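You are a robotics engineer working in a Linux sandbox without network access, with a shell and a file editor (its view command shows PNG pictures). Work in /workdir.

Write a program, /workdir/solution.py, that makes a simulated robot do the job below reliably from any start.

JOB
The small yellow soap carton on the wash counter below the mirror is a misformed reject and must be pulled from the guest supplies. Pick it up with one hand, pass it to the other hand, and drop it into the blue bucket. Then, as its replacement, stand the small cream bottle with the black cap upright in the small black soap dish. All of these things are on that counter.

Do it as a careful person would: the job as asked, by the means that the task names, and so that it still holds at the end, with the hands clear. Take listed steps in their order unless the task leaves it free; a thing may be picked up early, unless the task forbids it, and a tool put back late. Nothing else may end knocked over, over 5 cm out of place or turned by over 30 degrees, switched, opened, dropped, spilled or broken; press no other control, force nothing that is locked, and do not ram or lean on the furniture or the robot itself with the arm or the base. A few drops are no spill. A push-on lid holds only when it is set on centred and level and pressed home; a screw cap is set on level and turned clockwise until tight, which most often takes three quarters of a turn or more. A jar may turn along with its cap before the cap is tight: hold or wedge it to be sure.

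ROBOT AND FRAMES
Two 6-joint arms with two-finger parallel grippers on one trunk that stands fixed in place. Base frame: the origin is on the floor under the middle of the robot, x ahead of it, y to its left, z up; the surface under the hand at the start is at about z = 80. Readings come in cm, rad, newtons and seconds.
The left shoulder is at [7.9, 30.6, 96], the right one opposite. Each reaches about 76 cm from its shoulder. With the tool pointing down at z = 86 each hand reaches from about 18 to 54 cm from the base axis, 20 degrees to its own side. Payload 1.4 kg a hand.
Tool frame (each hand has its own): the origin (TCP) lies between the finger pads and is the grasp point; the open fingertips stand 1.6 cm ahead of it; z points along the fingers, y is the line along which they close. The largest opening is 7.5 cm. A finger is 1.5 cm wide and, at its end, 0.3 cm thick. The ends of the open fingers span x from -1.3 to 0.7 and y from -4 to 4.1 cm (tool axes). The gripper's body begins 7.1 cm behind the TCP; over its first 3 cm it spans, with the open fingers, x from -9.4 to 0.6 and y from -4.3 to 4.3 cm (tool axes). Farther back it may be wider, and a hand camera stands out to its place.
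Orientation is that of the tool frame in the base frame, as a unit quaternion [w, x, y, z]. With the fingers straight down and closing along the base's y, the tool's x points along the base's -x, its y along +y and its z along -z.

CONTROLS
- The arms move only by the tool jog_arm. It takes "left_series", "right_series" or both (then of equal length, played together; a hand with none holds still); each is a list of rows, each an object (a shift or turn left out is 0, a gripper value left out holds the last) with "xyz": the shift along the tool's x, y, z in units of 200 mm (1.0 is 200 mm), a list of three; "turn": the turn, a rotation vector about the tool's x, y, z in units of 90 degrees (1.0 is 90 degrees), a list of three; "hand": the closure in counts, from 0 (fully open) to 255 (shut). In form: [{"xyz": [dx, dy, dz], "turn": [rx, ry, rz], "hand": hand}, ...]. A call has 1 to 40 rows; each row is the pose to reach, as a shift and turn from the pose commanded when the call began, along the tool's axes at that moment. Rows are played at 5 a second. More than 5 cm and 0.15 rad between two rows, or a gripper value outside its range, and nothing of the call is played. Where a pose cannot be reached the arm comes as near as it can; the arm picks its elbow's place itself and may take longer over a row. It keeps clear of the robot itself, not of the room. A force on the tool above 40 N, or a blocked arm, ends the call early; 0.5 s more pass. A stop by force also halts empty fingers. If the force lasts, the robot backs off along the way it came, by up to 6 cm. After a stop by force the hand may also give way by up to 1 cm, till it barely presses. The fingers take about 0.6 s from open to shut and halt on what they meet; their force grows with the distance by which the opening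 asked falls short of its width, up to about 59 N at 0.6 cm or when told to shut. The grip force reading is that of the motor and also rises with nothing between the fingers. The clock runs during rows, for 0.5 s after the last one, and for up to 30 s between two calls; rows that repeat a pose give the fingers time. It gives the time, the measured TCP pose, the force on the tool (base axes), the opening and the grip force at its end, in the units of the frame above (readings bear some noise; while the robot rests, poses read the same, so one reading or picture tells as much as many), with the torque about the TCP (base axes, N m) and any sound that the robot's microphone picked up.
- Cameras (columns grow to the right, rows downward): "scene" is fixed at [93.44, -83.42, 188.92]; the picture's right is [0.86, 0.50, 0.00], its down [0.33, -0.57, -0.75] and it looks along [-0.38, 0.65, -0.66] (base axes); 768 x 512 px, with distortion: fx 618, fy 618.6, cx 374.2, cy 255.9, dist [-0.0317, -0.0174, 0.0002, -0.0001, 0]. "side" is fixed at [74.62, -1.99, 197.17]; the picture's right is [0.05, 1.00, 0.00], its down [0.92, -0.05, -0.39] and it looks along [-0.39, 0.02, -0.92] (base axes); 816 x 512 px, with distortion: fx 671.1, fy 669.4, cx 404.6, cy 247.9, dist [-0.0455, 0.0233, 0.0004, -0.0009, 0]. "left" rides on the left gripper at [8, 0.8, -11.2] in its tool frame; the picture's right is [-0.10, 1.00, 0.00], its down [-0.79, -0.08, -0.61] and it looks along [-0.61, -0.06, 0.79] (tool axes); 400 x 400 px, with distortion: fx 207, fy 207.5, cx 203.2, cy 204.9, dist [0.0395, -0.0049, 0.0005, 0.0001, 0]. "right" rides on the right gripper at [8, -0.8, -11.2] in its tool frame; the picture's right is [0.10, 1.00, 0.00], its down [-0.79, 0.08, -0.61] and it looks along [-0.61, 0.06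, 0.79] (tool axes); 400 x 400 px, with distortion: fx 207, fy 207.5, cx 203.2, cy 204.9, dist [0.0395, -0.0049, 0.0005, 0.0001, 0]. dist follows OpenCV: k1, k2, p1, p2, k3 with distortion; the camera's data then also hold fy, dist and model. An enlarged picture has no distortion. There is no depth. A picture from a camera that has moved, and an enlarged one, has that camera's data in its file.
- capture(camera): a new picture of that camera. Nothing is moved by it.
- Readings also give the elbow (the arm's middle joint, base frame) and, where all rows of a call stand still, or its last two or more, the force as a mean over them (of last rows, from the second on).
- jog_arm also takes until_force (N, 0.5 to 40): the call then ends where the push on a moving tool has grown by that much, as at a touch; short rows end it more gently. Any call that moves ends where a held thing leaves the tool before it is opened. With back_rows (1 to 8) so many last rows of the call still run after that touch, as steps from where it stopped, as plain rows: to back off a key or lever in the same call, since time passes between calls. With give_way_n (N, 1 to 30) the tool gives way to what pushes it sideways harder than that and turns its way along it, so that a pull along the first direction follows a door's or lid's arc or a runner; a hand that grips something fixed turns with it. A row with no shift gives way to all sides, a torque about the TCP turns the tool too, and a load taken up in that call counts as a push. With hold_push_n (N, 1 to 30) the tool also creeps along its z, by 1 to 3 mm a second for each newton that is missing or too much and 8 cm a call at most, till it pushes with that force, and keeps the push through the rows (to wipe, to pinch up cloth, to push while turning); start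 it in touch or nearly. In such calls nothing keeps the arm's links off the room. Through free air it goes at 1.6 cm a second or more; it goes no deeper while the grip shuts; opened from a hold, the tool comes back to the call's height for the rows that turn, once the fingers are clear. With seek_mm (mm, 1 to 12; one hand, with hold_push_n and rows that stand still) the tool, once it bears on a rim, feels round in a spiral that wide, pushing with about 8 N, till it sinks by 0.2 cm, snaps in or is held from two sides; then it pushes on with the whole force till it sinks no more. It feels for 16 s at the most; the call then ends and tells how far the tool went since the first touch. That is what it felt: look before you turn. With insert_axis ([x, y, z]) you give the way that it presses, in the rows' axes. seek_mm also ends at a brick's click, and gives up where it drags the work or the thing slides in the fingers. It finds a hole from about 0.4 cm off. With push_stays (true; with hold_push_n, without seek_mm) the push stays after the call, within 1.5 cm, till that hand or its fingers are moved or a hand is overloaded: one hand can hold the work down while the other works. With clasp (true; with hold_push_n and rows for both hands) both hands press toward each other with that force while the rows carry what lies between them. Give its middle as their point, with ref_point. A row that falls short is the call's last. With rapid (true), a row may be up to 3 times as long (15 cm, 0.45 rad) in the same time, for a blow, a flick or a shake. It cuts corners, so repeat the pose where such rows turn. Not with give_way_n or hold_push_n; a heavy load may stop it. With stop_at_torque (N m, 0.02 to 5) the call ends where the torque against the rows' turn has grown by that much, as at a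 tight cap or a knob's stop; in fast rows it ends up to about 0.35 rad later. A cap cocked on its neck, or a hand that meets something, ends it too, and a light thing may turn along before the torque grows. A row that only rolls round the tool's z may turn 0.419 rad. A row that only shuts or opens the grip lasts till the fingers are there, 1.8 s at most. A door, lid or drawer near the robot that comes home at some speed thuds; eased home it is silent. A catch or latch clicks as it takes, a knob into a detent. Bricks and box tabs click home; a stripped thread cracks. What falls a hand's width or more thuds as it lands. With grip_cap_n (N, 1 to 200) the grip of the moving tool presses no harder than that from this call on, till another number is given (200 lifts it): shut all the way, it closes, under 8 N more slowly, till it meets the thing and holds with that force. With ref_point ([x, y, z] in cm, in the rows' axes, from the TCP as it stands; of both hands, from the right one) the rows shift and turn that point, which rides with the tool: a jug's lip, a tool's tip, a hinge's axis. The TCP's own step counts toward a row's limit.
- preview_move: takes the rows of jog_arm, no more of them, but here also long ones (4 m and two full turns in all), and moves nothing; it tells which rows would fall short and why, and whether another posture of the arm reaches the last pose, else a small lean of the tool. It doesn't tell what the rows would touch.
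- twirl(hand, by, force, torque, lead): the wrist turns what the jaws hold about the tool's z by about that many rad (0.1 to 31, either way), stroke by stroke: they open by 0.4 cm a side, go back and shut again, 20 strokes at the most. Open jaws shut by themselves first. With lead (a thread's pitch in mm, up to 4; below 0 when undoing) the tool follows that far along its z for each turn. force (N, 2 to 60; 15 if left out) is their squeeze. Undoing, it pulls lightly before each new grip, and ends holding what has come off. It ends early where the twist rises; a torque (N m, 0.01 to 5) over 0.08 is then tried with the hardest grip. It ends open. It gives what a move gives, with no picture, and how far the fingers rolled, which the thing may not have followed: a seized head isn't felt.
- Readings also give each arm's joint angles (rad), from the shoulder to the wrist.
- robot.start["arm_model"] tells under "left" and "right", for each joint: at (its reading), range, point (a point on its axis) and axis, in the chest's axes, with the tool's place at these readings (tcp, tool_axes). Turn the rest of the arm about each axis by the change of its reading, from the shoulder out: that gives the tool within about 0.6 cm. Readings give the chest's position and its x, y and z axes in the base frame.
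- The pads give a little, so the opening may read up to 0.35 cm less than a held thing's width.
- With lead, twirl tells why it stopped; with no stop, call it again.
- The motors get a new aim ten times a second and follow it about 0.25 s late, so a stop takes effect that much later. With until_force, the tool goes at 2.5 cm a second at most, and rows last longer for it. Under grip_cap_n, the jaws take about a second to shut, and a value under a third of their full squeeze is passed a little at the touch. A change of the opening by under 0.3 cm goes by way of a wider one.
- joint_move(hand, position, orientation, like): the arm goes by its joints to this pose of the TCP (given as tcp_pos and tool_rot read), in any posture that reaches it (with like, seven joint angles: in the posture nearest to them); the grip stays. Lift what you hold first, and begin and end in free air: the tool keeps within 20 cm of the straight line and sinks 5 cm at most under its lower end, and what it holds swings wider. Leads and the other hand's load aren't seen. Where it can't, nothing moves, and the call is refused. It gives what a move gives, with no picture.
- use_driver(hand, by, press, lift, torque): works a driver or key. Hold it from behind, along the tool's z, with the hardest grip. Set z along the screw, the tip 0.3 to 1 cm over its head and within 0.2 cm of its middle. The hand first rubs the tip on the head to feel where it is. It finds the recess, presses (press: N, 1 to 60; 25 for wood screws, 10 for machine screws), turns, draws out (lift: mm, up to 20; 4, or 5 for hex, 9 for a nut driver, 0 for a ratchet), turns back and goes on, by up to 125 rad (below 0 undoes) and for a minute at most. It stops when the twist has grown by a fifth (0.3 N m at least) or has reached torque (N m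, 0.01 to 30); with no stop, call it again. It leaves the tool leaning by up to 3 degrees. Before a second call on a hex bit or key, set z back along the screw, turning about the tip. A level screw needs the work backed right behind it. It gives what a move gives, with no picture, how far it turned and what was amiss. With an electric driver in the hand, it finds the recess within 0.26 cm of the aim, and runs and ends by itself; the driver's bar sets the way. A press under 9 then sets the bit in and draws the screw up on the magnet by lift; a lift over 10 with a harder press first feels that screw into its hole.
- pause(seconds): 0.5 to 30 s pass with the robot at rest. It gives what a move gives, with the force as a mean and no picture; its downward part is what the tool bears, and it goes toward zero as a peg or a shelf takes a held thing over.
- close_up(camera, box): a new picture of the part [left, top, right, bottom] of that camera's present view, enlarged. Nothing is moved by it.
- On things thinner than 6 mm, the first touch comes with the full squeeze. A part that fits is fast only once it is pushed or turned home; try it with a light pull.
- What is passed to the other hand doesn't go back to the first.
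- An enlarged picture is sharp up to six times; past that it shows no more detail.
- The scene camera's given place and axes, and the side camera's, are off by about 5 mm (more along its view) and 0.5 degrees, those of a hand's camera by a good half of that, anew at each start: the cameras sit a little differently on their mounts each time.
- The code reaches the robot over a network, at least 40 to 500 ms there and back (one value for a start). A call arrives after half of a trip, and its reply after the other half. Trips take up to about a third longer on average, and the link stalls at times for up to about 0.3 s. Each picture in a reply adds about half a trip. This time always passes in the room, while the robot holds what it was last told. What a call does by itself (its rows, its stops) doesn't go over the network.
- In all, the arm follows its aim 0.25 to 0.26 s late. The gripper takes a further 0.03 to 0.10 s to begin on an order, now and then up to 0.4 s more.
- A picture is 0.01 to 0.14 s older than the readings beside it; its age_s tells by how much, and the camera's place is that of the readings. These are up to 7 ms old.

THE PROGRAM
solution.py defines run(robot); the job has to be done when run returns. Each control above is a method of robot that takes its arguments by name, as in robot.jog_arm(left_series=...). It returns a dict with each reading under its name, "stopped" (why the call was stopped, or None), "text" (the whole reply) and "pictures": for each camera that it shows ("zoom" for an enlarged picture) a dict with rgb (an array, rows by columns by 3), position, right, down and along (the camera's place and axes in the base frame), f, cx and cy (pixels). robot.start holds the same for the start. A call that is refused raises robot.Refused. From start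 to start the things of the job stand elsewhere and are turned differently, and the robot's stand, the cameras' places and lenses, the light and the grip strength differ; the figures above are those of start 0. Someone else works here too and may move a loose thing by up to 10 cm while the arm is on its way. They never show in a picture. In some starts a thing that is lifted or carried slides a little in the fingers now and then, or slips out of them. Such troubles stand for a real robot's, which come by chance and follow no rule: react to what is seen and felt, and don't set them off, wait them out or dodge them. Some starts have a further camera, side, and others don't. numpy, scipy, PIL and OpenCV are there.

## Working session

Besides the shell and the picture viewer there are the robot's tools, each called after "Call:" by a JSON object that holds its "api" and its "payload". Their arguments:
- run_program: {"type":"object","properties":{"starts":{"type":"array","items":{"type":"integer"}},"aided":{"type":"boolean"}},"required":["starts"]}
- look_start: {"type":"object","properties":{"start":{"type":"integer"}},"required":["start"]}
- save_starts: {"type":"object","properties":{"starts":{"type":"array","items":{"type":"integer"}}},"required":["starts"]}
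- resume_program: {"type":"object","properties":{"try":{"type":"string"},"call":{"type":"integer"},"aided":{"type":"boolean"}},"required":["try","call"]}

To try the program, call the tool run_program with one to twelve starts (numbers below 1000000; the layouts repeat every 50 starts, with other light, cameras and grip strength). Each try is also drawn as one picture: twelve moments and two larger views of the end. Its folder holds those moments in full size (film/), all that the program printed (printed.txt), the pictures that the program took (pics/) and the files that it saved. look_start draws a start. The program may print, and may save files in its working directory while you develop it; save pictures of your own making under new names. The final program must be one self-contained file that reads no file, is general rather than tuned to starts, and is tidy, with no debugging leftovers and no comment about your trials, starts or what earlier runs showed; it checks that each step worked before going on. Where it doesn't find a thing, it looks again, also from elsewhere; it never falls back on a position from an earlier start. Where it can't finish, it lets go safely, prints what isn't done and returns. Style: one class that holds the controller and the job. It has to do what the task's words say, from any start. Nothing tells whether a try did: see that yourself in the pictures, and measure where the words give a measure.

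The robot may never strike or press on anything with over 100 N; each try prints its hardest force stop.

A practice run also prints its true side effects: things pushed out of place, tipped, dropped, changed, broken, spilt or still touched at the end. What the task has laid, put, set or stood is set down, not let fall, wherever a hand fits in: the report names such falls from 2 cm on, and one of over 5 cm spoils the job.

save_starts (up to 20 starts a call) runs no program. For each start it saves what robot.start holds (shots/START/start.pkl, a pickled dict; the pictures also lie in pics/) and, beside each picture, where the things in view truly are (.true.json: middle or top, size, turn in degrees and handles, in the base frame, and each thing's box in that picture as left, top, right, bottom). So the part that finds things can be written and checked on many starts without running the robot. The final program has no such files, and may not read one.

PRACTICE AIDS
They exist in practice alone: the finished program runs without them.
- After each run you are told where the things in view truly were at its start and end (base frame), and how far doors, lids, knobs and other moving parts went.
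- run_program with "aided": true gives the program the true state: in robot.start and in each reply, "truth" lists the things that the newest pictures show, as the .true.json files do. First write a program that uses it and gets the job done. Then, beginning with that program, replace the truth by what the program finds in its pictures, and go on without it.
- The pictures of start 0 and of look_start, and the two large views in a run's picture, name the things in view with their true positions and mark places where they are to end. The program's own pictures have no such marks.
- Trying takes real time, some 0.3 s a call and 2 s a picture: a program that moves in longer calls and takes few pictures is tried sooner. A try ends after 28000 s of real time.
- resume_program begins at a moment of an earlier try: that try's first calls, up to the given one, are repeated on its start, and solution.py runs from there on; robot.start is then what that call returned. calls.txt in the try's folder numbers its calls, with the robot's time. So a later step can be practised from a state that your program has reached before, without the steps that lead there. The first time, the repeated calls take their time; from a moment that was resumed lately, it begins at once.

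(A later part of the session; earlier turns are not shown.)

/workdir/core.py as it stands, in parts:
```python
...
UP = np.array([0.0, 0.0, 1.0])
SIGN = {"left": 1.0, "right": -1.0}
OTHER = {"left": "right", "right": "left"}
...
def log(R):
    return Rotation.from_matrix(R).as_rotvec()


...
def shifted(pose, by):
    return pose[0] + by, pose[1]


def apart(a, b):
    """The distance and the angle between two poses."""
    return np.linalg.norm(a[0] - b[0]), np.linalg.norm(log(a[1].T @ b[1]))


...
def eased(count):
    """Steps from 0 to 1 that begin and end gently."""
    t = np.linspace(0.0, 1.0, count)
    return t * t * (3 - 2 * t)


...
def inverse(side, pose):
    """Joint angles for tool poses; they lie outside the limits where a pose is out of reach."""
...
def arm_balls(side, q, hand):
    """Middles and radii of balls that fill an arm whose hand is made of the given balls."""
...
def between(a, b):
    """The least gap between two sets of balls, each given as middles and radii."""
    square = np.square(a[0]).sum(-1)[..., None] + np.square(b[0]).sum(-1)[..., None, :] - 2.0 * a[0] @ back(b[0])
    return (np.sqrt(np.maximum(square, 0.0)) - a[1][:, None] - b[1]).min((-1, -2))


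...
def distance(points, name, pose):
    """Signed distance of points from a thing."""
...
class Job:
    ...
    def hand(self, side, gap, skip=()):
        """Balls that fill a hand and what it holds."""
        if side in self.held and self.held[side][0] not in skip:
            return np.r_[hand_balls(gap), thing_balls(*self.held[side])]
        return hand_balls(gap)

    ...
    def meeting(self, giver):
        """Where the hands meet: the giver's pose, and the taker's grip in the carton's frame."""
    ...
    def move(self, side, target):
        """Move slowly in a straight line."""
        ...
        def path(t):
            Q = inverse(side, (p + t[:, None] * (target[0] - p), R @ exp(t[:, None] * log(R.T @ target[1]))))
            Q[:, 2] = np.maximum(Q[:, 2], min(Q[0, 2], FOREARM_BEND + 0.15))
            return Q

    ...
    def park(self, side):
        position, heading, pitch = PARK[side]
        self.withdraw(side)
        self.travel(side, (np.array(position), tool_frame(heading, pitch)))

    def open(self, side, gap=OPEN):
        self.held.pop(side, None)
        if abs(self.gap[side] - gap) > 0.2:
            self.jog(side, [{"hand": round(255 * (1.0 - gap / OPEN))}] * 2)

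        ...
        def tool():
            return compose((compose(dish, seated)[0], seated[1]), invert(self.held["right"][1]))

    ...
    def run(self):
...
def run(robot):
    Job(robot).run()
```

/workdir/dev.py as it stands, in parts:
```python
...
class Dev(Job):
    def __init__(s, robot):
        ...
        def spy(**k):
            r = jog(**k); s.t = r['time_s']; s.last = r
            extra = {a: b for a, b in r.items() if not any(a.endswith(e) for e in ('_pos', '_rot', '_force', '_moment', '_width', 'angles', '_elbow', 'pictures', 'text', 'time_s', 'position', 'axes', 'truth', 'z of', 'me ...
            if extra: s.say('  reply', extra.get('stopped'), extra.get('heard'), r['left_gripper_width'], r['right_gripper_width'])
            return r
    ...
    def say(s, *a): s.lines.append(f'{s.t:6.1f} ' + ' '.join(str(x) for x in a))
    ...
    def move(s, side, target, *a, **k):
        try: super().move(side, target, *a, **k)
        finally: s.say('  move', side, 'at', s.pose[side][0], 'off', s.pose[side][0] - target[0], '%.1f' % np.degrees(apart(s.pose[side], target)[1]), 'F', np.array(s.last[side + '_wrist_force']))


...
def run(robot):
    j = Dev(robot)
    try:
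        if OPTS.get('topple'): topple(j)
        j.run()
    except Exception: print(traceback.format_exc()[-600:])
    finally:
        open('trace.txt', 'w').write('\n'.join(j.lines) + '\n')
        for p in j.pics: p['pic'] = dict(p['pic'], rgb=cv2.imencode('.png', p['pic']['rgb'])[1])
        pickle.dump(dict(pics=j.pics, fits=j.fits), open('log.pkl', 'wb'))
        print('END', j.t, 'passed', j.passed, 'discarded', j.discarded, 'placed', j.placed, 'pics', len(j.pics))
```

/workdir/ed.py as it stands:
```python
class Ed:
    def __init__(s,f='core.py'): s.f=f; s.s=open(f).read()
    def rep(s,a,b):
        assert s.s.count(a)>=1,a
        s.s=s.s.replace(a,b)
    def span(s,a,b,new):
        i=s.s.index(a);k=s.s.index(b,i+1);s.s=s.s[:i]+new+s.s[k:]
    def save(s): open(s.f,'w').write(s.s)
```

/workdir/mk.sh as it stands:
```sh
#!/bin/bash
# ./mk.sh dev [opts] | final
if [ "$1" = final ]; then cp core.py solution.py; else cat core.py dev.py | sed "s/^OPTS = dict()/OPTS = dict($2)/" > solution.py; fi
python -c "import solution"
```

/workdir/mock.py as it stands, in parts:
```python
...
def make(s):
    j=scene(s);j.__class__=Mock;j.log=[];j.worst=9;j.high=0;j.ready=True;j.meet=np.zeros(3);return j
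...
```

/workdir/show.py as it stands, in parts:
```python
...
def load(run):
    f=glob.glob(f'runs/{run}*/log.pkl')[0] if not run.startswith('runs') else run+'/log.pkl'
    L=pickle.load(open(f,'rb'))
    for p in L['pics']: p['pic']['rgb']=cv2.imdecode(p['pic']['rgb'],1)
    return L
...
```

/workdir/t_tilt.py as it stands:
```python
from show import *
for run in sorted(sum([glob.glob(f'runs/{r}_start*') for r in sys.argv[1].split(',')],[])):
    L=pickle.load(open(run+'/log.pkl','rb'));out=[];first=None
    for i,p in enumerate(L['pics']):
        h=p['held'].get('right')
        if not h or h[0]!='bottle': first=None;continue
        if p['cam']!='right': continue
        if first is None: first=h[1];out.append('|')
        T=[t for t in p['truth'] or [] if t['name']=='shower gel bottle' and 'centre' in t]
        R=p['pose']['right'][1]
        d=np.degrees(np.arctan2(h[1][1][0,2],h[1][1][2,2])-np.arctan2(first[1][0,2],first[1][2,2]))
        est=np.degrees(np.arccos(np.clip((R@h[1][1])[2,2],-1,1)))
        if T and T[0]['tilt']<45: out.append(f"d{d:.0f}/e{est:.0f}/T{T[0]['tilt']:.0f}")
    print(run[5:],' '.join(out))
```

```bash
cd /workdir; cat > t_clear.py <<'EOF'
from mock import *
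class M2(Mock):
    def follow(s,side,path,pace):
        Q=path(eased(60))
        if pace>1:
            h=s.hand(side,s.gap[side]);m,r=arm_balls(side,Q,h);o=OTHER[side]
            sag=np.zeros(m.shape[1:]);sag[:len(h)+3]=np.array([2,.5,-3.2])*(1 if side=='left' else .5)*np.r_[np.clip(1+h[:,2]/25,.3,1),.3,.3,.2][:,None]
            rv=arm_balls(o,inverse(o,s.pose[o]),s.hand(o,s.gap[o]))
            th=[n for n in s.things if n!='bucket']
            f=lambda m:[(distance(m,'bucket',s.things['bucket'])-r).min(),between((m,r),rv).min(),min([(distance(m,n,s.things[n])-r).min() for n in th]+[9]),(m[...,2]-r).min()-80]
            s.cl.append((side,f(m)+f(m+sag)))
        super().follow(side,path,pace)
def one2(s):
    j=make(s);j.__class__=M2;j.cl=[]
    with contextlib.redirect_stdout(io.StringIO()) as out: j.run()
    return [np.min([c for a,c in j.cl if a==side],0) for side in SIGN],j.placed,j.meet,out.getvalue()
if __name__=='__main__':
    with Pool(2) as pool: R=pool.map(one2,range(20),1)
    np.set_printoptions(precision=1,suppress=True,linewidth=150)
    A=np.array([r[0] for r in R]);print('ok',sum(r[1] for r in R),[r[3] for r in R if r[3]],'\nbucket arm things counter | with sag')
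    for k,side in enumerate(SIGN): print(side,'min',A[:,k].min(0),'q20',np.percentile(A[:,k],20,0),'med',np.median(A[:,k],0))
    print(np.array([r[2] for r in R]).round().astype(int).tolist())
EOF
export OMP_NUM_THREADS=1 OPENBLAS_NUM_THREADS=1 MALLOC_TRIM_THRESHOLD_=1000000000 MALLOC_MMAP_THRESHOLD_=1000000000; time python t_clear.py
```

```text
ok 20 [] 
bucket arm things counter | with sag
left min [ 4.   1.1  4.   5.5  0.8 -0.3  2.1  2.3] q20 [4.  1.9 5.7 6.1 0.9 0.3 3.7 3.3] med [4.1 2.9 7.1 6.5 0.9 0.9 5.1 3.9]
right min [1.8 4.  2.  3.2 1.5 2.6 0.4 2. ] q20 [3.  4.4 2.  3.6 3.2 2.9 0.4 2. ] med [4.5 4.6 2.  3.6 4.6 3.  0.4 2. ]
[[47, -19, 89], [50, -20, 89], [51, -10, 89], [51, -11, 89], [51, -14, 89], [51, -13, 91], [51, -11, 89], [51, -11, 89], [51, -11, 89], [50, -11, 89], [51, -14, 89], [50, -13, 89], [50, -19, 89], [51, -20, 98], [49, -12, 89], [48, -13, 89], [51, -11, 89], [51, -11, 89], [50, -12, 89], [51, -12, 89]]
real	1m46.974s
user	3m28.658s
sys	0m1.610s
```

```bash
cd /workdir; cat > /tmp/e.py <<'EOF'
import sys; sys.path.insert(0,'/workdir')
from ed import Ed
e=Ed()
e.rep("TAKING_GAP = 4.6\n","TAKING_GAP = 4.6\nTAKING_WAY = 9.5                                              # how far back the taking hand stops to look\nDISCORD = 2.5                                                 # allowance for the two arms' readings to disagree\n")
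e.rep("between((middles[:, ::2], radii[::2]), rival))","between((middles, radii), rival) - DISCORD)")
e.rep("shifted(take, -7.0 * take[1][..., 2] - 1.5 * UP)","shifted(take, -TAKING_WAY * take[1][..., 2] - 1.5 * UP)")
e.rep("way = -7.0 * tool[1][:, 2]","way = -TAKING_WAY * tool[1][:, 2]")
e.rep("way, (1.0, 0.5, 0.0))","way, (1.0, 0.4, 0.0))")
e.rep("return np.minimum(room, 4.0) - 0.3 * np.hypot","return np.minimum(room, 5.5) - 0.3 * np.hypot")
e.rep('''        give, take = self.meeting("right")
''','''        self.park("left")
        give, take = self.meeting("right")
''')
e.rep('''        if apart(self.pose[side], target)[0] > 0.6:
            self.move(side, target)
''','''        short = apart(self.pose[side], target)[0]
        if short > 3.5:
            raise RuntimeError(f"the {side} arm was held up on its way")
        if short > 0.6:
            self.move(side, target)
''')
e.save()
EOF
python /tmp/e.py; export OMP_NUM_THREADS=1 OPENBLAS_NUM_THREADS=1 MALLOC_TRIM_THRESHOLD_=1000000000 MALLOC_MMAP_THRESHOLD_=1000000000; time python t_clear.py; grep -h "move" runs/01[1-9]_start*/trace.txt | wc -l
```

```text
ok 20 [] 
bucket arm things counter | with sag
left min [3.8 2.7 5.  5.3 2.  1.4 3.2 2.5] q20 [4.4 4.9 5.9 5.9 2.3 2.8 3.9 3.3] med [5.  5.6 7.3 6.5 2.4 3.4 4.7 3.8]
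right min [1.8 4.  2.  3.1 1.5 2.5 0.4 2. ] q20 [3.  4.4 2.  3.6 3.2 2.8 0.4 2. ] med [4.5 4.6 2.  3.6 4.6 3.  0.4 2. ]
[[48, -21, 94], [49, -16, 89], [51, -11, 89], [51, -11, 89], [51, -12, 90], [51, -12, 94], [51, -11, 89], [51, -12, 89], [51, -11, 89], [52, -11, 89], [51, -13, 89], [51, -13, 89], [51, -21, 89], [50, -20, 95], [48, -12, 89], [51, -17, 89], [50, -12, 89], [51, -11, 89], [51, -13, 89], [51, -11, 89]]
1163
real	2m36.788s
user	5m3.090s
sys	0m1.766s
```

```bash
cd /workdir; python - <<'EOF'
from ed import Ed
e=Ed('dev.py')
e.rep("        try: super().move(side, target, *a, **k)\n","        import sys\n        if sys._getframe(1).f_code.co_name == 'travel': s.say('  short %.1f' % apart(s.pose[side], target)[0])\n        try: super().move(side, target, *a, **k)\n")
e.rep("'z of', 'mean force'))","'z of', 'mean force', 'so far'))")
e.rep("            if extra: s.say(","            F = max(np.linalg.norm(r[h + '_wrist_force']) for h in SIGN); s.fmax = max(s.fmax, F)\n            if F > 13: s.say('  FORCE', r['left_wrist_force'], r['right_wrist_force'])\n            if extra: s.say(")
e.rep("'pics', len(j.pics))","'pics', len(j.pics), 'F %.0f' % j.fmax)")
e.save()
EOF
cp core.py core_v5.py; ./mk.sh dev noside=1
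```

```text
(no output)
```

Call:
{"api": "run_program", "payload": {"starts": [64,114,68,63,100,55,62,53], "aided": true}}

```text
start 64: the program ran to its end; ended at 174 s after 83 calls; force stops 0; side effects: none; picture: runs/022_start64/film.png
truly, at the start (base frame, cm): soap box middle [44.9, -14.8, 80.8], turned -96.0 degrees; bucket middle [55.6, 16.5, 93.2], turned 86.0 degrees; shower gel bottle middle [58.8, -13.2, 84.5], turned -15.0 degrees; soap dish top [54.2, -29.1, 80.5], turned 87.0 degrees; soap dish middle [54.2, -29.1, 80.8], turned 87.0 degrees; bottle cap middle [58.8, -13.2, 88.6], turned -15.0 degrees; towel ring middle [36.0, -45.0, 67.0], turned to 0.0 degrees (shut 0.0, open 100.0); bucket handle middle [68.8, 15.6, 103.8], turned to 93.0 degrees (shut 93.0, open -93.0)
truly, at the end (base frame, cm): soap box middle [51.3, 20.9, 82.5], turned -45.0 degrees; bucket middle [55.6, 16.5, 93.2], turned 86.0 degrees; shower gel bottle middle [54.2, -28.8, 85.0], turned -15.0 degrees; soap dish top [54.2, -29.1, 80.5], turned 87.0 degrees; bottle cap middle [54.2, -28.8, 89.1], turned -15.0 degrees; soap dish middle [54.2, -29.1, 80.8], turned 87.0 degrees; towel ring middle [36.0, -45.0, 67.0], turned to 0.0 degrees (shut 0.0, open 100.0)
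truly, parts that move: towel ring turns from 0 (shut) to 100 (open) degrees: 0 at the start, 0 to 0 on the way, 0 at the end; bucket handle turns from 93 (shut) to -93 (open) degrees: 93 at the start, 93 to 93 on the way, 93 at the end; right cupboard door turns from 0 (shut) to 100 (open) degrees: 0 at the start, 0 to 0 on the way, 0 at the end
END 173.5 passed True discarded True placed True pics 41 F 11

start 114: the program ran to its end; ended at 172 s after 85 calls; force stops 0; side effects: none; picture: runs/022_start114/film.png
truly, at the start (base frame, cm): soap box middle [44.9, -14.8, 80.8], turned -96.0 degrees; bucket middle [55.6, 16.5, 93.2], turned 86.0 degrees; shower gel bottle middle [58.8, -13.2, 84.5], turned -15.0 degrees; soap dish top [54.2, -29.1, 80.5], turned 87.0 degrees; soap dish middle [54.2, -29.1, 80.8], turned 87.0 degrees; bottle cap middle [58.8, -13.2, 88.6], turned -15.0 degrees; towel ring middle [36.0, -45.0, 67.0], turned to 0.0 degrees (shut 0.0, open 100.0); bucket handle middle [68.8, 15.6, 103.8], turned to 93.0 degrees (shut 93.0, open -93.0)
truly, at the end (base frame, cm): soap box middle [50.4, 20.1, 82.5], turned -39.0 degrees; bucket middle [55.6, 16.5, 93.2], turned 86.0 degrees; shower gel bottle middle [54.3, -28.9, 85.0], turned -14.0 degrees; soap dish top [54.2, -29.1, 80.5], turned 87.0 degrees; bottle cap middle [54.3, -28.9, 89.1], turned -14.0 degrees; soap dish middle [54.2, -29.1, 80.8], turned 87.0 degrees; towel ring middle [36.0, -45.0, 67.0], turned to 0.0 degrees (shut 0.0, open 100.0)
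truly, parts that move: towel ring turns from 0 (shut) to 100 (open) degrees: 0 at the start, 0 to 0 on the way, 0 at the end; bucket handle turns from 93 (shut) to -93 (open) degrees: 93 at the start, 93 to 93 on the way, 93 at the end; right cupboard door turns from 0 (shut) to 100 (open) degrees: 0 at the start, 0 to 0 on the way, 0 at the end
END 172.3 passed True discarded True placed True pics 39 F 7

start 68: the program ran to its end; ended at 193 s after 88 calls; force stops 0; side effects: none; picture: runs/022_start68/film.png
truly, at the start (base frame, cm): soap box middle [52.7, -0.4, 80.8], turned 115.0 degrees; bucket middle [58.1, 19.4, 93.2], turned 2.0 degrees; shower gel bottle middle [60.5, -2.5, 84.5], turned 3.0 degrees; soap dish top [58.8, -21.7, 80.5], turned -149.0 degrees; soap dish middle [58.8, -21.7, 80.8], turned -149.0 degrees; towel ring middle [41.0, -45.0, 67.0], turned to 0.0 degrees (shut 0.0, open 100.0); bottle cap middle [60.5, -2.5, 88.6], turned 3.0 degrees; bucket handle middle [58.5, 6.1, 103.8], turned to 93.0 degrees (shut 93.0, open -93.0)
truly, at the end (base frame, cm): soap box middle [58.2, 17.4, 82.5], turned 151.0 degrees; bucket middle [58.1, 19.4, 93.2], turned 2.0 degrees; shower gel bottle middle [59.2, -22.1, 85.0], turned 1.0 degrees; soap dish top [58.8, -21.7, 80.5], turned -149.0 degrees; bottle cap middle [59.2, -22.1, 89.1], turned 1.0 degrees; soap dish middle [58.8, -21.7, 80.8], turned -149.0 degrees; towel ring middle [41.0, -45.0, 67.0], turned to 0.0 degrees (shut 0.0, open 100.0)
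truly, parts that move: towel ring turns from 0 (shut) to 100 (open) degrees: 0 at the start, 0 to 0 on the way, 0 at the end; bucket handle turns from 93 (shut) to -93 (open) degrees: 93 at the start, 93 to 93 on the way, 93 at the end
END 193.4 passed True discarded True placed True pics 41 F 9

start 63: the program ran to its end; ended at 160 s after 78 calls; force stops 0; side effects: none; picture: runs/022_start63/film.png
truly, at the start (base frame, cm): soap box middle [43.2, -6.0, 80.8], turned -168.0 degrees; bucket middle [51.0, 17.2, 93.2], turned -166.0 degrees; shower gel bottle middle [51.2, -10.5, 84.5], turned -83.0 degrees; soap dish top [45.4, -29.4, 80.5], turned 45.0 degrees; soap dish middle [45.4, -29.4, 80.8], turned 45.0 degrees; bucket handle middle [47.9, 30.1, 103.8], turned to 93.0 degrees (shut 93.0, open -93.0); bottle cap middle [51.2, -10.5, 88.6], turned -83.0 degrees; towel ring middle [31.0, -45.0, 67.0], turned to 0.0 degrees (shut 0.0, open 100.0); squeegee middle [70.3, 51.8, 81.2], turned 90.0 degrees; top drawer middle [58.2, 45.2, 58.0], slid to 0.0 (shut 0.0, open 38.0); cleaning cloth middle [78.6, -39.5, 81.8], its own corners [[77.1, -31.4, 80.7], [78.5, -43.7, 81.4], [78.6, -38.8, 83.1], [78.0, -34.6, 80.9]], 35% lying open; round tray middle [79.2, -39.5, 81.5], turned -90.0 degrees; sponge middle [79.0, 44.0, 81.6]
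truly, at the end (base frame, cm): soap box middle [53.2, 23.2, 81.2], turned -128.0 degrees; bucket middle [51.0, 17.2, 93.2], turned -166.0 degrees; shower gel bottle middle [45.7, -29.5, 85.0], turned -82.0 degrees; soap dish top [45.4, -29.4, 80.5], turned 45.0 degrees; bottle cap middle [45.7, -29.5, 89.1], turned -82.0 degrees; bucket handle middle [47.9, 30.1, 103.8], turned to 93.0 degrees (shut 93.0, open -93.0); soap dish middle [45.4, -29.4, 80.8], turned 45.0 degrees; towel ring middle [31.0, -45.0, 67.0], turned to 0.0 degrees (shut 0.0, open 100.0)
truly, parts that move: bucket handle turns from 93 (shut) to -93 (open) degrees: 93 at the start, 93 to 93 on the way, 93 at the end; towel ring turns from 0 (shut) to 100 (open) degrees: 0 at the start, 0 to 0 on the way, 0 at the end; top drawer slides from 0 (shut) to 380 (open) mm: 0 at the start, 0 to 0 on the way, 0 at the end; right cupboard door turns from 0 (shut) to 100 (open) degrees: 0 at the start, 0 to 0 on the way, 0 at the end
END 159.7 passed True discarded True placed True pics 36 F 9

start 100: the program ran to its end; ended at 170 s after 75 calls; force stops 0; side effects: none; picture: runs/022_start100/film.png
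truly, at the start (base frame, cm): soap box middle [46.9, -5.3, 80.8], turned -72.0 degrees; bucket middle [49.9, 17.9, 93.2], turned -179.0 degrees; shower gel bottle middle [53.0, -12.6, 84.5], turned -174.0 degrees; soap dish top [47.6, -28.8, 80.5], turned 114.0 degrees; soap dish middle [47.6, -28.8, 80.8], turned 114.0 degrees; bucket handle middle [49.6, 31.2, 103.8], turned to 93.0 degrees (shut 93.0, open -93.0); bottle cap middle [53.0, -12.6, 88.6], turned -174.0 degrees; towel ring middle [31.0, -45.0, 67.0], turned to 0.0 degrees (shut 0.0, open 100.0); squeegee middle [70.3, 51.8, 81.2], turned 90.0 degrees; top drawer middle [58.2, 45.2, 58.0], slid to 0.0 (shut 0.0, open 38.0); cleaning cloth middle [78.6, -39.5, 81.8], its own corners [[77.1, -31.4, 80.7], [78.5, -43.7, 81.4], [78.6, -38.8, 83.1], [78.0, -34.6, 80.9]], 35% lying open; round tray middle [79.2, -39.5, 81.5], turned -90.0 degrees
truly, at the end (base frame, cm): soap box middle [55.4, 13.9, 82.5], turned 109.0 degrees; bucket middle [49.9, 17.9, 93.2], turned -179.0 degrees; shower gel bottle middle [47.5, -28.8, 85.0], turned -175.0 degrees; soap dish top [47.6, -28.8, 80.5], turned 114.0 degrees; bottle cap middle [47.5, -28.8, 89.1], turned -175.0 degrees; bucket handle middle [49.6, 31.1, 103.8], turned to 93.0 degrees (shut 93.0, open -93.0); soap dish middle [47.6, -28.8, 80.8], turned 114.0 degrees; towel ring middle [31.0, -45.0, 67.0], turned to 0.0 degrees (shut 0.0, open 100.0)
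truly, parts that move: bucket handle turns from 93 (shut) to -93 (open) degrees: 93 at the start, 93 to 93 on the way, 93 at the end; towel ring turns from 0 (shut) to 100 (open) degrees: 0 at the start, 0 to 0 on the way, 0 at the end; top drawer slides from 0 (shut) to 380 (open) mm: 0 at the start, 0 to 0 on the way, 0 at the end; right cupboard door turns from 0 (shut) to 100 (open) degrees: 0 at the start, 0 to 0 on the way, 0 at the end
END 170.3 passed True discarded True placed True pics 35 F 11

start 55: the program ran to its end; ended at 179 s after 84 calls; force stops 0; side effects: none; picture: runs/022_start55/film.png
truly, at the start (base frame, cm): soap box middle [54.4, -4.4, 80.8], turned 51.0 degrees; bucket middle [54.5, 24.1, 93.2], turned -17.0 degrees; shower gel bottle middle [50.0, 2.4, 84.5], turned -76.0 degrees; soap dish top [58.8, -19.3, 80.5], turned 78.0 degrees; soap dish middle [58.8, -19.3, 80.8], turned 78.0 degrees; towel ring middle [36.0, -40.0, 67.0], turned to 0.0 degrees (shut 0.0, open 100.0); bottle cap middle [50.0, 2.4, 88.6], turned -76.0 degrees; bucket handle middle [50.7, 11.4, 103.8], turned to 93.0 degrees (shut 93.0, open -93.0); squeegee middle [75.3, 56.8, 81.2], turned 90.0 degrees; top drawer middle [63.2, 50.2, 58.0], slid to 0.0 (shut 0.0, open 38.0); cleaning cloth middle [83.6, -34.5, 81.8], its own corners [[82.1, -26.4, 80.7], [83.5, -38.7, 81.4], [83.6, -33.8, 83.1], [83.0, -29.6, 80.9]], 35% lying open
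truly, at the end (base frame, cm): soap box middle [52.3, 30.0, 81.2], turned 68.0 degrees; bucket middle [54.5, 24.1, 93.2], turned -17.0 degrees; shower gel bottle middle [59.0, -20.1, 85.0], turned -81.0 degrees; soap dish top [58.8, -19.3, 80.5], turned 78.0 degrees; bottle cap middle [59.0, -20.1, 89.1], turned -81.0 degrees; soap dish middle [58.8, -19.3, 80.8], turned 78.0 degrees; towel ring middle [36.0, -40.0, 67.0], turned to 0.0 degrees (shut 0.0, open 100.0); bucket handle middle [50.7, 11.4, 103.8], turned to 93.0 degrees (shut 93.0, open -93.0)
truly, parts that move: towel ring turns from 0 (shut) to 100 (open) degrees: 0 at the start, 0 to 0 on the way, 0 at the end; bucket handle turns from 93 (shut) to -93 (open) degrees: 93 at the start, 93 to 93 on the way, 93 at the end; top drawer slides from 0 (shut) to 380 (open) mm: 0 at the start, 0 to 0 on the way, 0 at the end; right cupboard door turns from 0 (shut) to 100 (open) degrees: 0 at the start, 0 to 0 on the way, 0 at the end
END 178.7 passed True discarded True placed True pics 40 F 9

start 62: the program ran to its end; ended at 202 s after 91 calls; force stops 0; side effects: none; picture: runs/022_start62/film.png
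truly, at the start (base frame, cm): soap box middle [38.7, -24.7, 80.8], turned 132.0 degrees; bucket middle [48.4, 11.6, 93.2], turned -98.0 degrees; shower gel bottle middle [56.2, -11.9, 84.5], turned -72.0 degrees; soap dish top [45.4, -38.4, 80.5], turned 70.0 degrees; soap dish middle [45.4, -38.4, 80.8], turned 70.0 degrees; bucket handle middle [35.3, 13.4, 103.8], turned to 93.0 degrees (shut 93.0, open -93.0); bottle cap middle [56.2, -11.9, 88.6], turned -72.0 degrees; towel ring middle [31.0, -50.0, 67.0], turned to 0.0 degrees (shut 0.0, open 100.0); squeegee middle [70.3, 46.8, 81.2], turned 90.0 degrees; cleaning cloth middle [78.6, -44.5, 81.8], its own corners [[77.1, -36.4, 80.7], [78.5, -48.7, 81.4], [78.6, -43.8, 83.1], [78.0, -39.6, 80.9]], 35% lying open; top drawer middle [58.2, 40.2, 58.0], slid to 0.0 (shut 0.0, open 38.0); round tray middle [79.2, -44.5, 81.5], turned -90.0 degrees
truly, at the end (base frame, cm): soap box middle [44.7, 16.7, 81.2], turned -21.0 degrees; bucket middle [48.4, 11.6, 93.2], turned -98.0 degrees; shower gel bottle middle [46.0, -39.1, 85.0], turned -99.0 degrees; soap dish top [45.4, -38.4, 80.5], turned 70.0 degrees; bottle cap middle [46.0, -39.1, 89.1], turned -99.0 degrees; soap dish middle [45.4, -38.4, 80.8], turned 70.0 degrees; bucket handle middle [35.2, 13.4, 103.8], turned to 93.0 degrees (shut 93.0, open -93.0); towel ring middle [31.0, -50.0, 67.0], turned to 0.0 degrees (shut 0.0, open 100.0)
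truly, parts that move: bucket handle turns from 93 (shut) to -93 (open) degrees: 93 at the start, 93 to 93 on the way, 93 at the end; towel ring turns from 0 (shut) to 100 (open) degrees: 0 at the start, 0 to 0 on the way, 0 at the end; top drawer slides from 0 (shut) to 380 (open) mm: 0 at the start, 0 to 0 on the way, 0 at the end; right cupboard door turns from 0 (shut) to 100 (open) degrees: 0 at the start, 0 to 0 on the way, 0 at the end; basin stopper slides from 0 (shut) to 13 (open) mm: 13 at the start, 13 to 13 on the way, 13 at the end
END 201.4 passed True discarded True placed True pics 47 F 11

start 53: the program ran to its end; ended at 238 s after 103 calls; force stops 0; side effects: none; picture: runs/022_start53/film.png
truly, at the start (base frame, cm): soap box middle [54.3, -8.9, 80.8], turned 91.0 degrees; bucket middle [60.6, 20.2, 93.2], turned 84.0 degrees; shower gel bottle middle [64.1, -0.6, 84.5], turned -107.0 degrees; soap dish top [57.2, -34.2, 80.5], turned -59.0 degrees; soap dish middle [57.2, -34.2, 80.8], turned -59.0 degrees; towel ring middle [36.0, -45.0, 67.0], turned to 0.0 degrees (shut 0.0, open 100.0); bottle cap middle [64.1, -0.6, 88.6], turned -107.0 degrees
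truly, at the end (base frame, cm): soap box middle [67.3, 21.1, 82.5], turned -8.0 degrees; bucket middle [60.6, 20.2, 93.2], turned 84.0 degrees; shower gel bottle middle [57.6, -34.2, 85.0], turned -104.0 degrees; soap dish top [57.2, -34.2, 80.5], turned -59.0 degrees; bottle cap middle [57.6, -34.2, 89.1], turned -104.0 degrees; soap dish middle [57.2, -34.2, 80.8], turned -59.0 degrees; towel ring middle [36.0, -45.0, 67.0], turned to 0.0 degrees (shut 0.0, open 100.0)
truly, parts that move: towel ring turns from 0 (shut) to 100 (open) degrees: 0 at the start, 0 to 0 on the way, 0 at the end; bucket handle turns from 93 (shut) to -93 (open) degrees: 93 at the start, 93 to 93 on the way, 93 at the end; right cupboard door turns from 0 (shut) to 100 (open) degrees: 0 at the start, 0 to 0 on the way, 0 at the end; basin stopper slides from 0 (shut) to 13 (open) mm: 13 at the start, 13 to 13 on the way, 13 at the end
Setback: the carton slipped out of the right hand
END 237.6 passed True discarded True placed True pics 47 F 14
```

```bash
cd /workdir; grep -h " short " runs/022*/trace.txt | awk '{print $3}' | sort -n | uniq -c | tr '\n' ';'; echo; grep -B3 -A2 FORCE runs/022*/trace.txt | sed -E "s/array\(//g; s/ +/ /g" | cut -c1-170; python t_tilt.py 022 | awk '{print $1,$NF}' | tr '\n' ' '; cat > t_marg.py <<'EOF'
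from show import *
from collections import defaultdict
NAMES = {'carton': 'soap box', 'bottle': 'shower gel bottle', 'dish': 'soap dish', 'bucket': 'bucket'}
S=defaultdict(list)
for run in sorted(sum([glob.glob(f'runs/{r}_start*') for r in sys.argv[1].split(',')],[])):
    L=pickle.load(open(run+'/log.pkl','rb'));best={}
    for f in L['fits']:
        k=f['index'],f['name'],f['how']
        if f['score']>best.get(k,dict(score=-9))['score']: best[k]=f
    for (i,n,how),f in best.items():
        p=L['pics'][i]
        if n=='carton' and n in p['lost'] : continue
        inhand=p['held'].get(p['cam'],[0])[0]==n
        S[p['cam'],n,'inhand' if inhand else how].append((round(float(f['score']),2),run[5:].replace('start',''),i))
for k in sorted(S): v=sorted(S[k]);print(k,len(v),'med',v[len(v)//2][0],' '.join(f'{a}@{b}#{c}' for a,b,c in v[:4]))
EOF
echo; python t_marg.py 019,022
```

```text
      1 0.6;      1 0.7;      1 0.8;
runs/022_start53/trace.txt- 221.8 move right at [ 57.48 -34.06 84.09] off [ 0.33 -0.08 0.57] 1.0 F [ 8.9 -6.5 2.9]
runs/022_start53/trace.txt- 221.8 open right
runs/022_start53/trace.txt- 223.7 gap {'left': 7.49, 'right': 7.5}
runs/022_start53/trace.txt: 227.5 FORCE [1.7, 0.2, 0.4] [-9.7, 9.4, 0.9]
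runs/022_start53/trace.txt- 227.5 move right at [ 54.23 -41.28 86.41] off [-0.18 0.17 -0.18] 0.8 F [-9.7 9.4 0.9]
runs/022_start53/trace.txt- 227.5 detect #45 right bottle 0.47 [ 57.5 -33.94 85.1 ] err [-0.1 0.26 0.1 ] swing [1.4 1.7 0. ]
022_start100 d0/e0/T1 022_start114 d0/e0/T1 022_start53 d0/e0/T2 022_start55 d0/e0/T3 022_start62 d0/e1/T2 022_start63 d0/e0/T1 022_start64 d0/e0/T0 022_start68 d0/e1/T1 
('left', 'carton', 'fit') 85 med 0.84 0.43@022_53#26 0.53@022_53#27 0.53@022_53#28 0.54@022_53#25
('left', 'carton', 'inhand') 16 med 0.89 0.59@022_53#29 0.73@019_50#22 0.79@019_61#22 0.8@019_52#22
('left', 'fingers', 'fit') 16 med 0.46 0.44@019_56#7 0.44@022_53#5 0.45@019_61#7 0.45@022_63#5
('right', 'bottle', 'detect') 40 med 0.58 0.38@019_65#57 0.42@019_69#47 0.47@022_53#45 0.51@019_56#45
('right', 'bottle', 'fit') 41 med 0.63 0.42@019_61#39 0.44@019_65#45 0.45@019_69#37 0.45@022_53#37
('right', 'bottle', 'inhand') 63 med 0.4 0.3@022_55#32 0.31@022_55#34 0.31@022_62#40 0.32@019_57#42
('right', 'bucket', 'detect') 1 med 0.6 0.6@022_62#24
('right', 'carton', 'detect') 23 med 0.96 0.85@022_63#8 0.93@019_57#12 0.93@022_55#8 0.95@019_56#12
('right', 'carton', 'fit') 39 med 0.91 0.51@022_62#12 0.69@019_50#14 0.7@019_64#14 0.71@022_64#12
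('right', 'carton', 'inhand') 34 med 0.83 0.5@022_62#13 0.64@022_64#13 0.65@019_56#15 0.67@019_64#15
('right', 'dish', 'detect') 32 med 0.64 0.57@019_65#54 0.58@019_61#42 0.58@022_68#36 0.59@019_56#42
('right', 'dish', 'fit') 17 med 0.61 0.52@019_65#55 0.56@022_68#37 0.57@019_56#43 0.57@022_55#36
('right', 'fingers', 'fit') 16 med 0.47 0.45@022_62#2 0.45@022_68#2 0.46@022_100#2 0.46@022_114#2
('scene', 'bottle', 'detect') 102 med 0.63 0.12@022_55#21 0.14@022_55#7 0.17@022_62#6 0.17@022_62#22
('scene', 'bucket', 'detect') 143 med 0.68 0.31@022_62#23 0.34@022_62#22 0.37@022_62#25 0.45@022_62#6
('scene', 'carton', 'detect') 31 med 0.85 0.0@019_52#8 0.49@019_65#5 0.49@022_100#6 0.5@019_65#8
('scene', 'dish', 'detect') 141 med 0.69 0.17@019_57#10 0.2@019_69#41 0.21@019_57#30 0.21@019_57#40
('side', 'bottle', 'detect') 50 med 0.68 0.0@019_50#11 0.09@019_50#24 0.13@019_61#11 0.16@019_56#6
('side', 'bucket', 'detect') 69 med 0.8 0.33@019_65#34 0.51@019_64#29 0.52@019_57#25 0.6@019_64#9
('side', 'carton', 'detect') 16 med 0.92 0.75@019_56#9 0.77@019_56#6 0.9@019_50#9 0.9@019_52#6
('side', 'dish', 'detect') 68 med 0.83 0.0@019_65#43 0.01@019_52#39 0.01@019_64#43 0.03@019_61#32
```

```bash
cd /workdir && wc -l core.py && cat mk.sh
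```

```text
1213 core.py
#!/bin/bash
# ./mk.sh dev [opts] | final
if [ "$1" = final ]; then cp core.py solution.py; else cat core.py dev.py | sed "s/^OPTS = dict()/OPTS = dict($2)/" > solution.py; fi
python -c "import solution"
```

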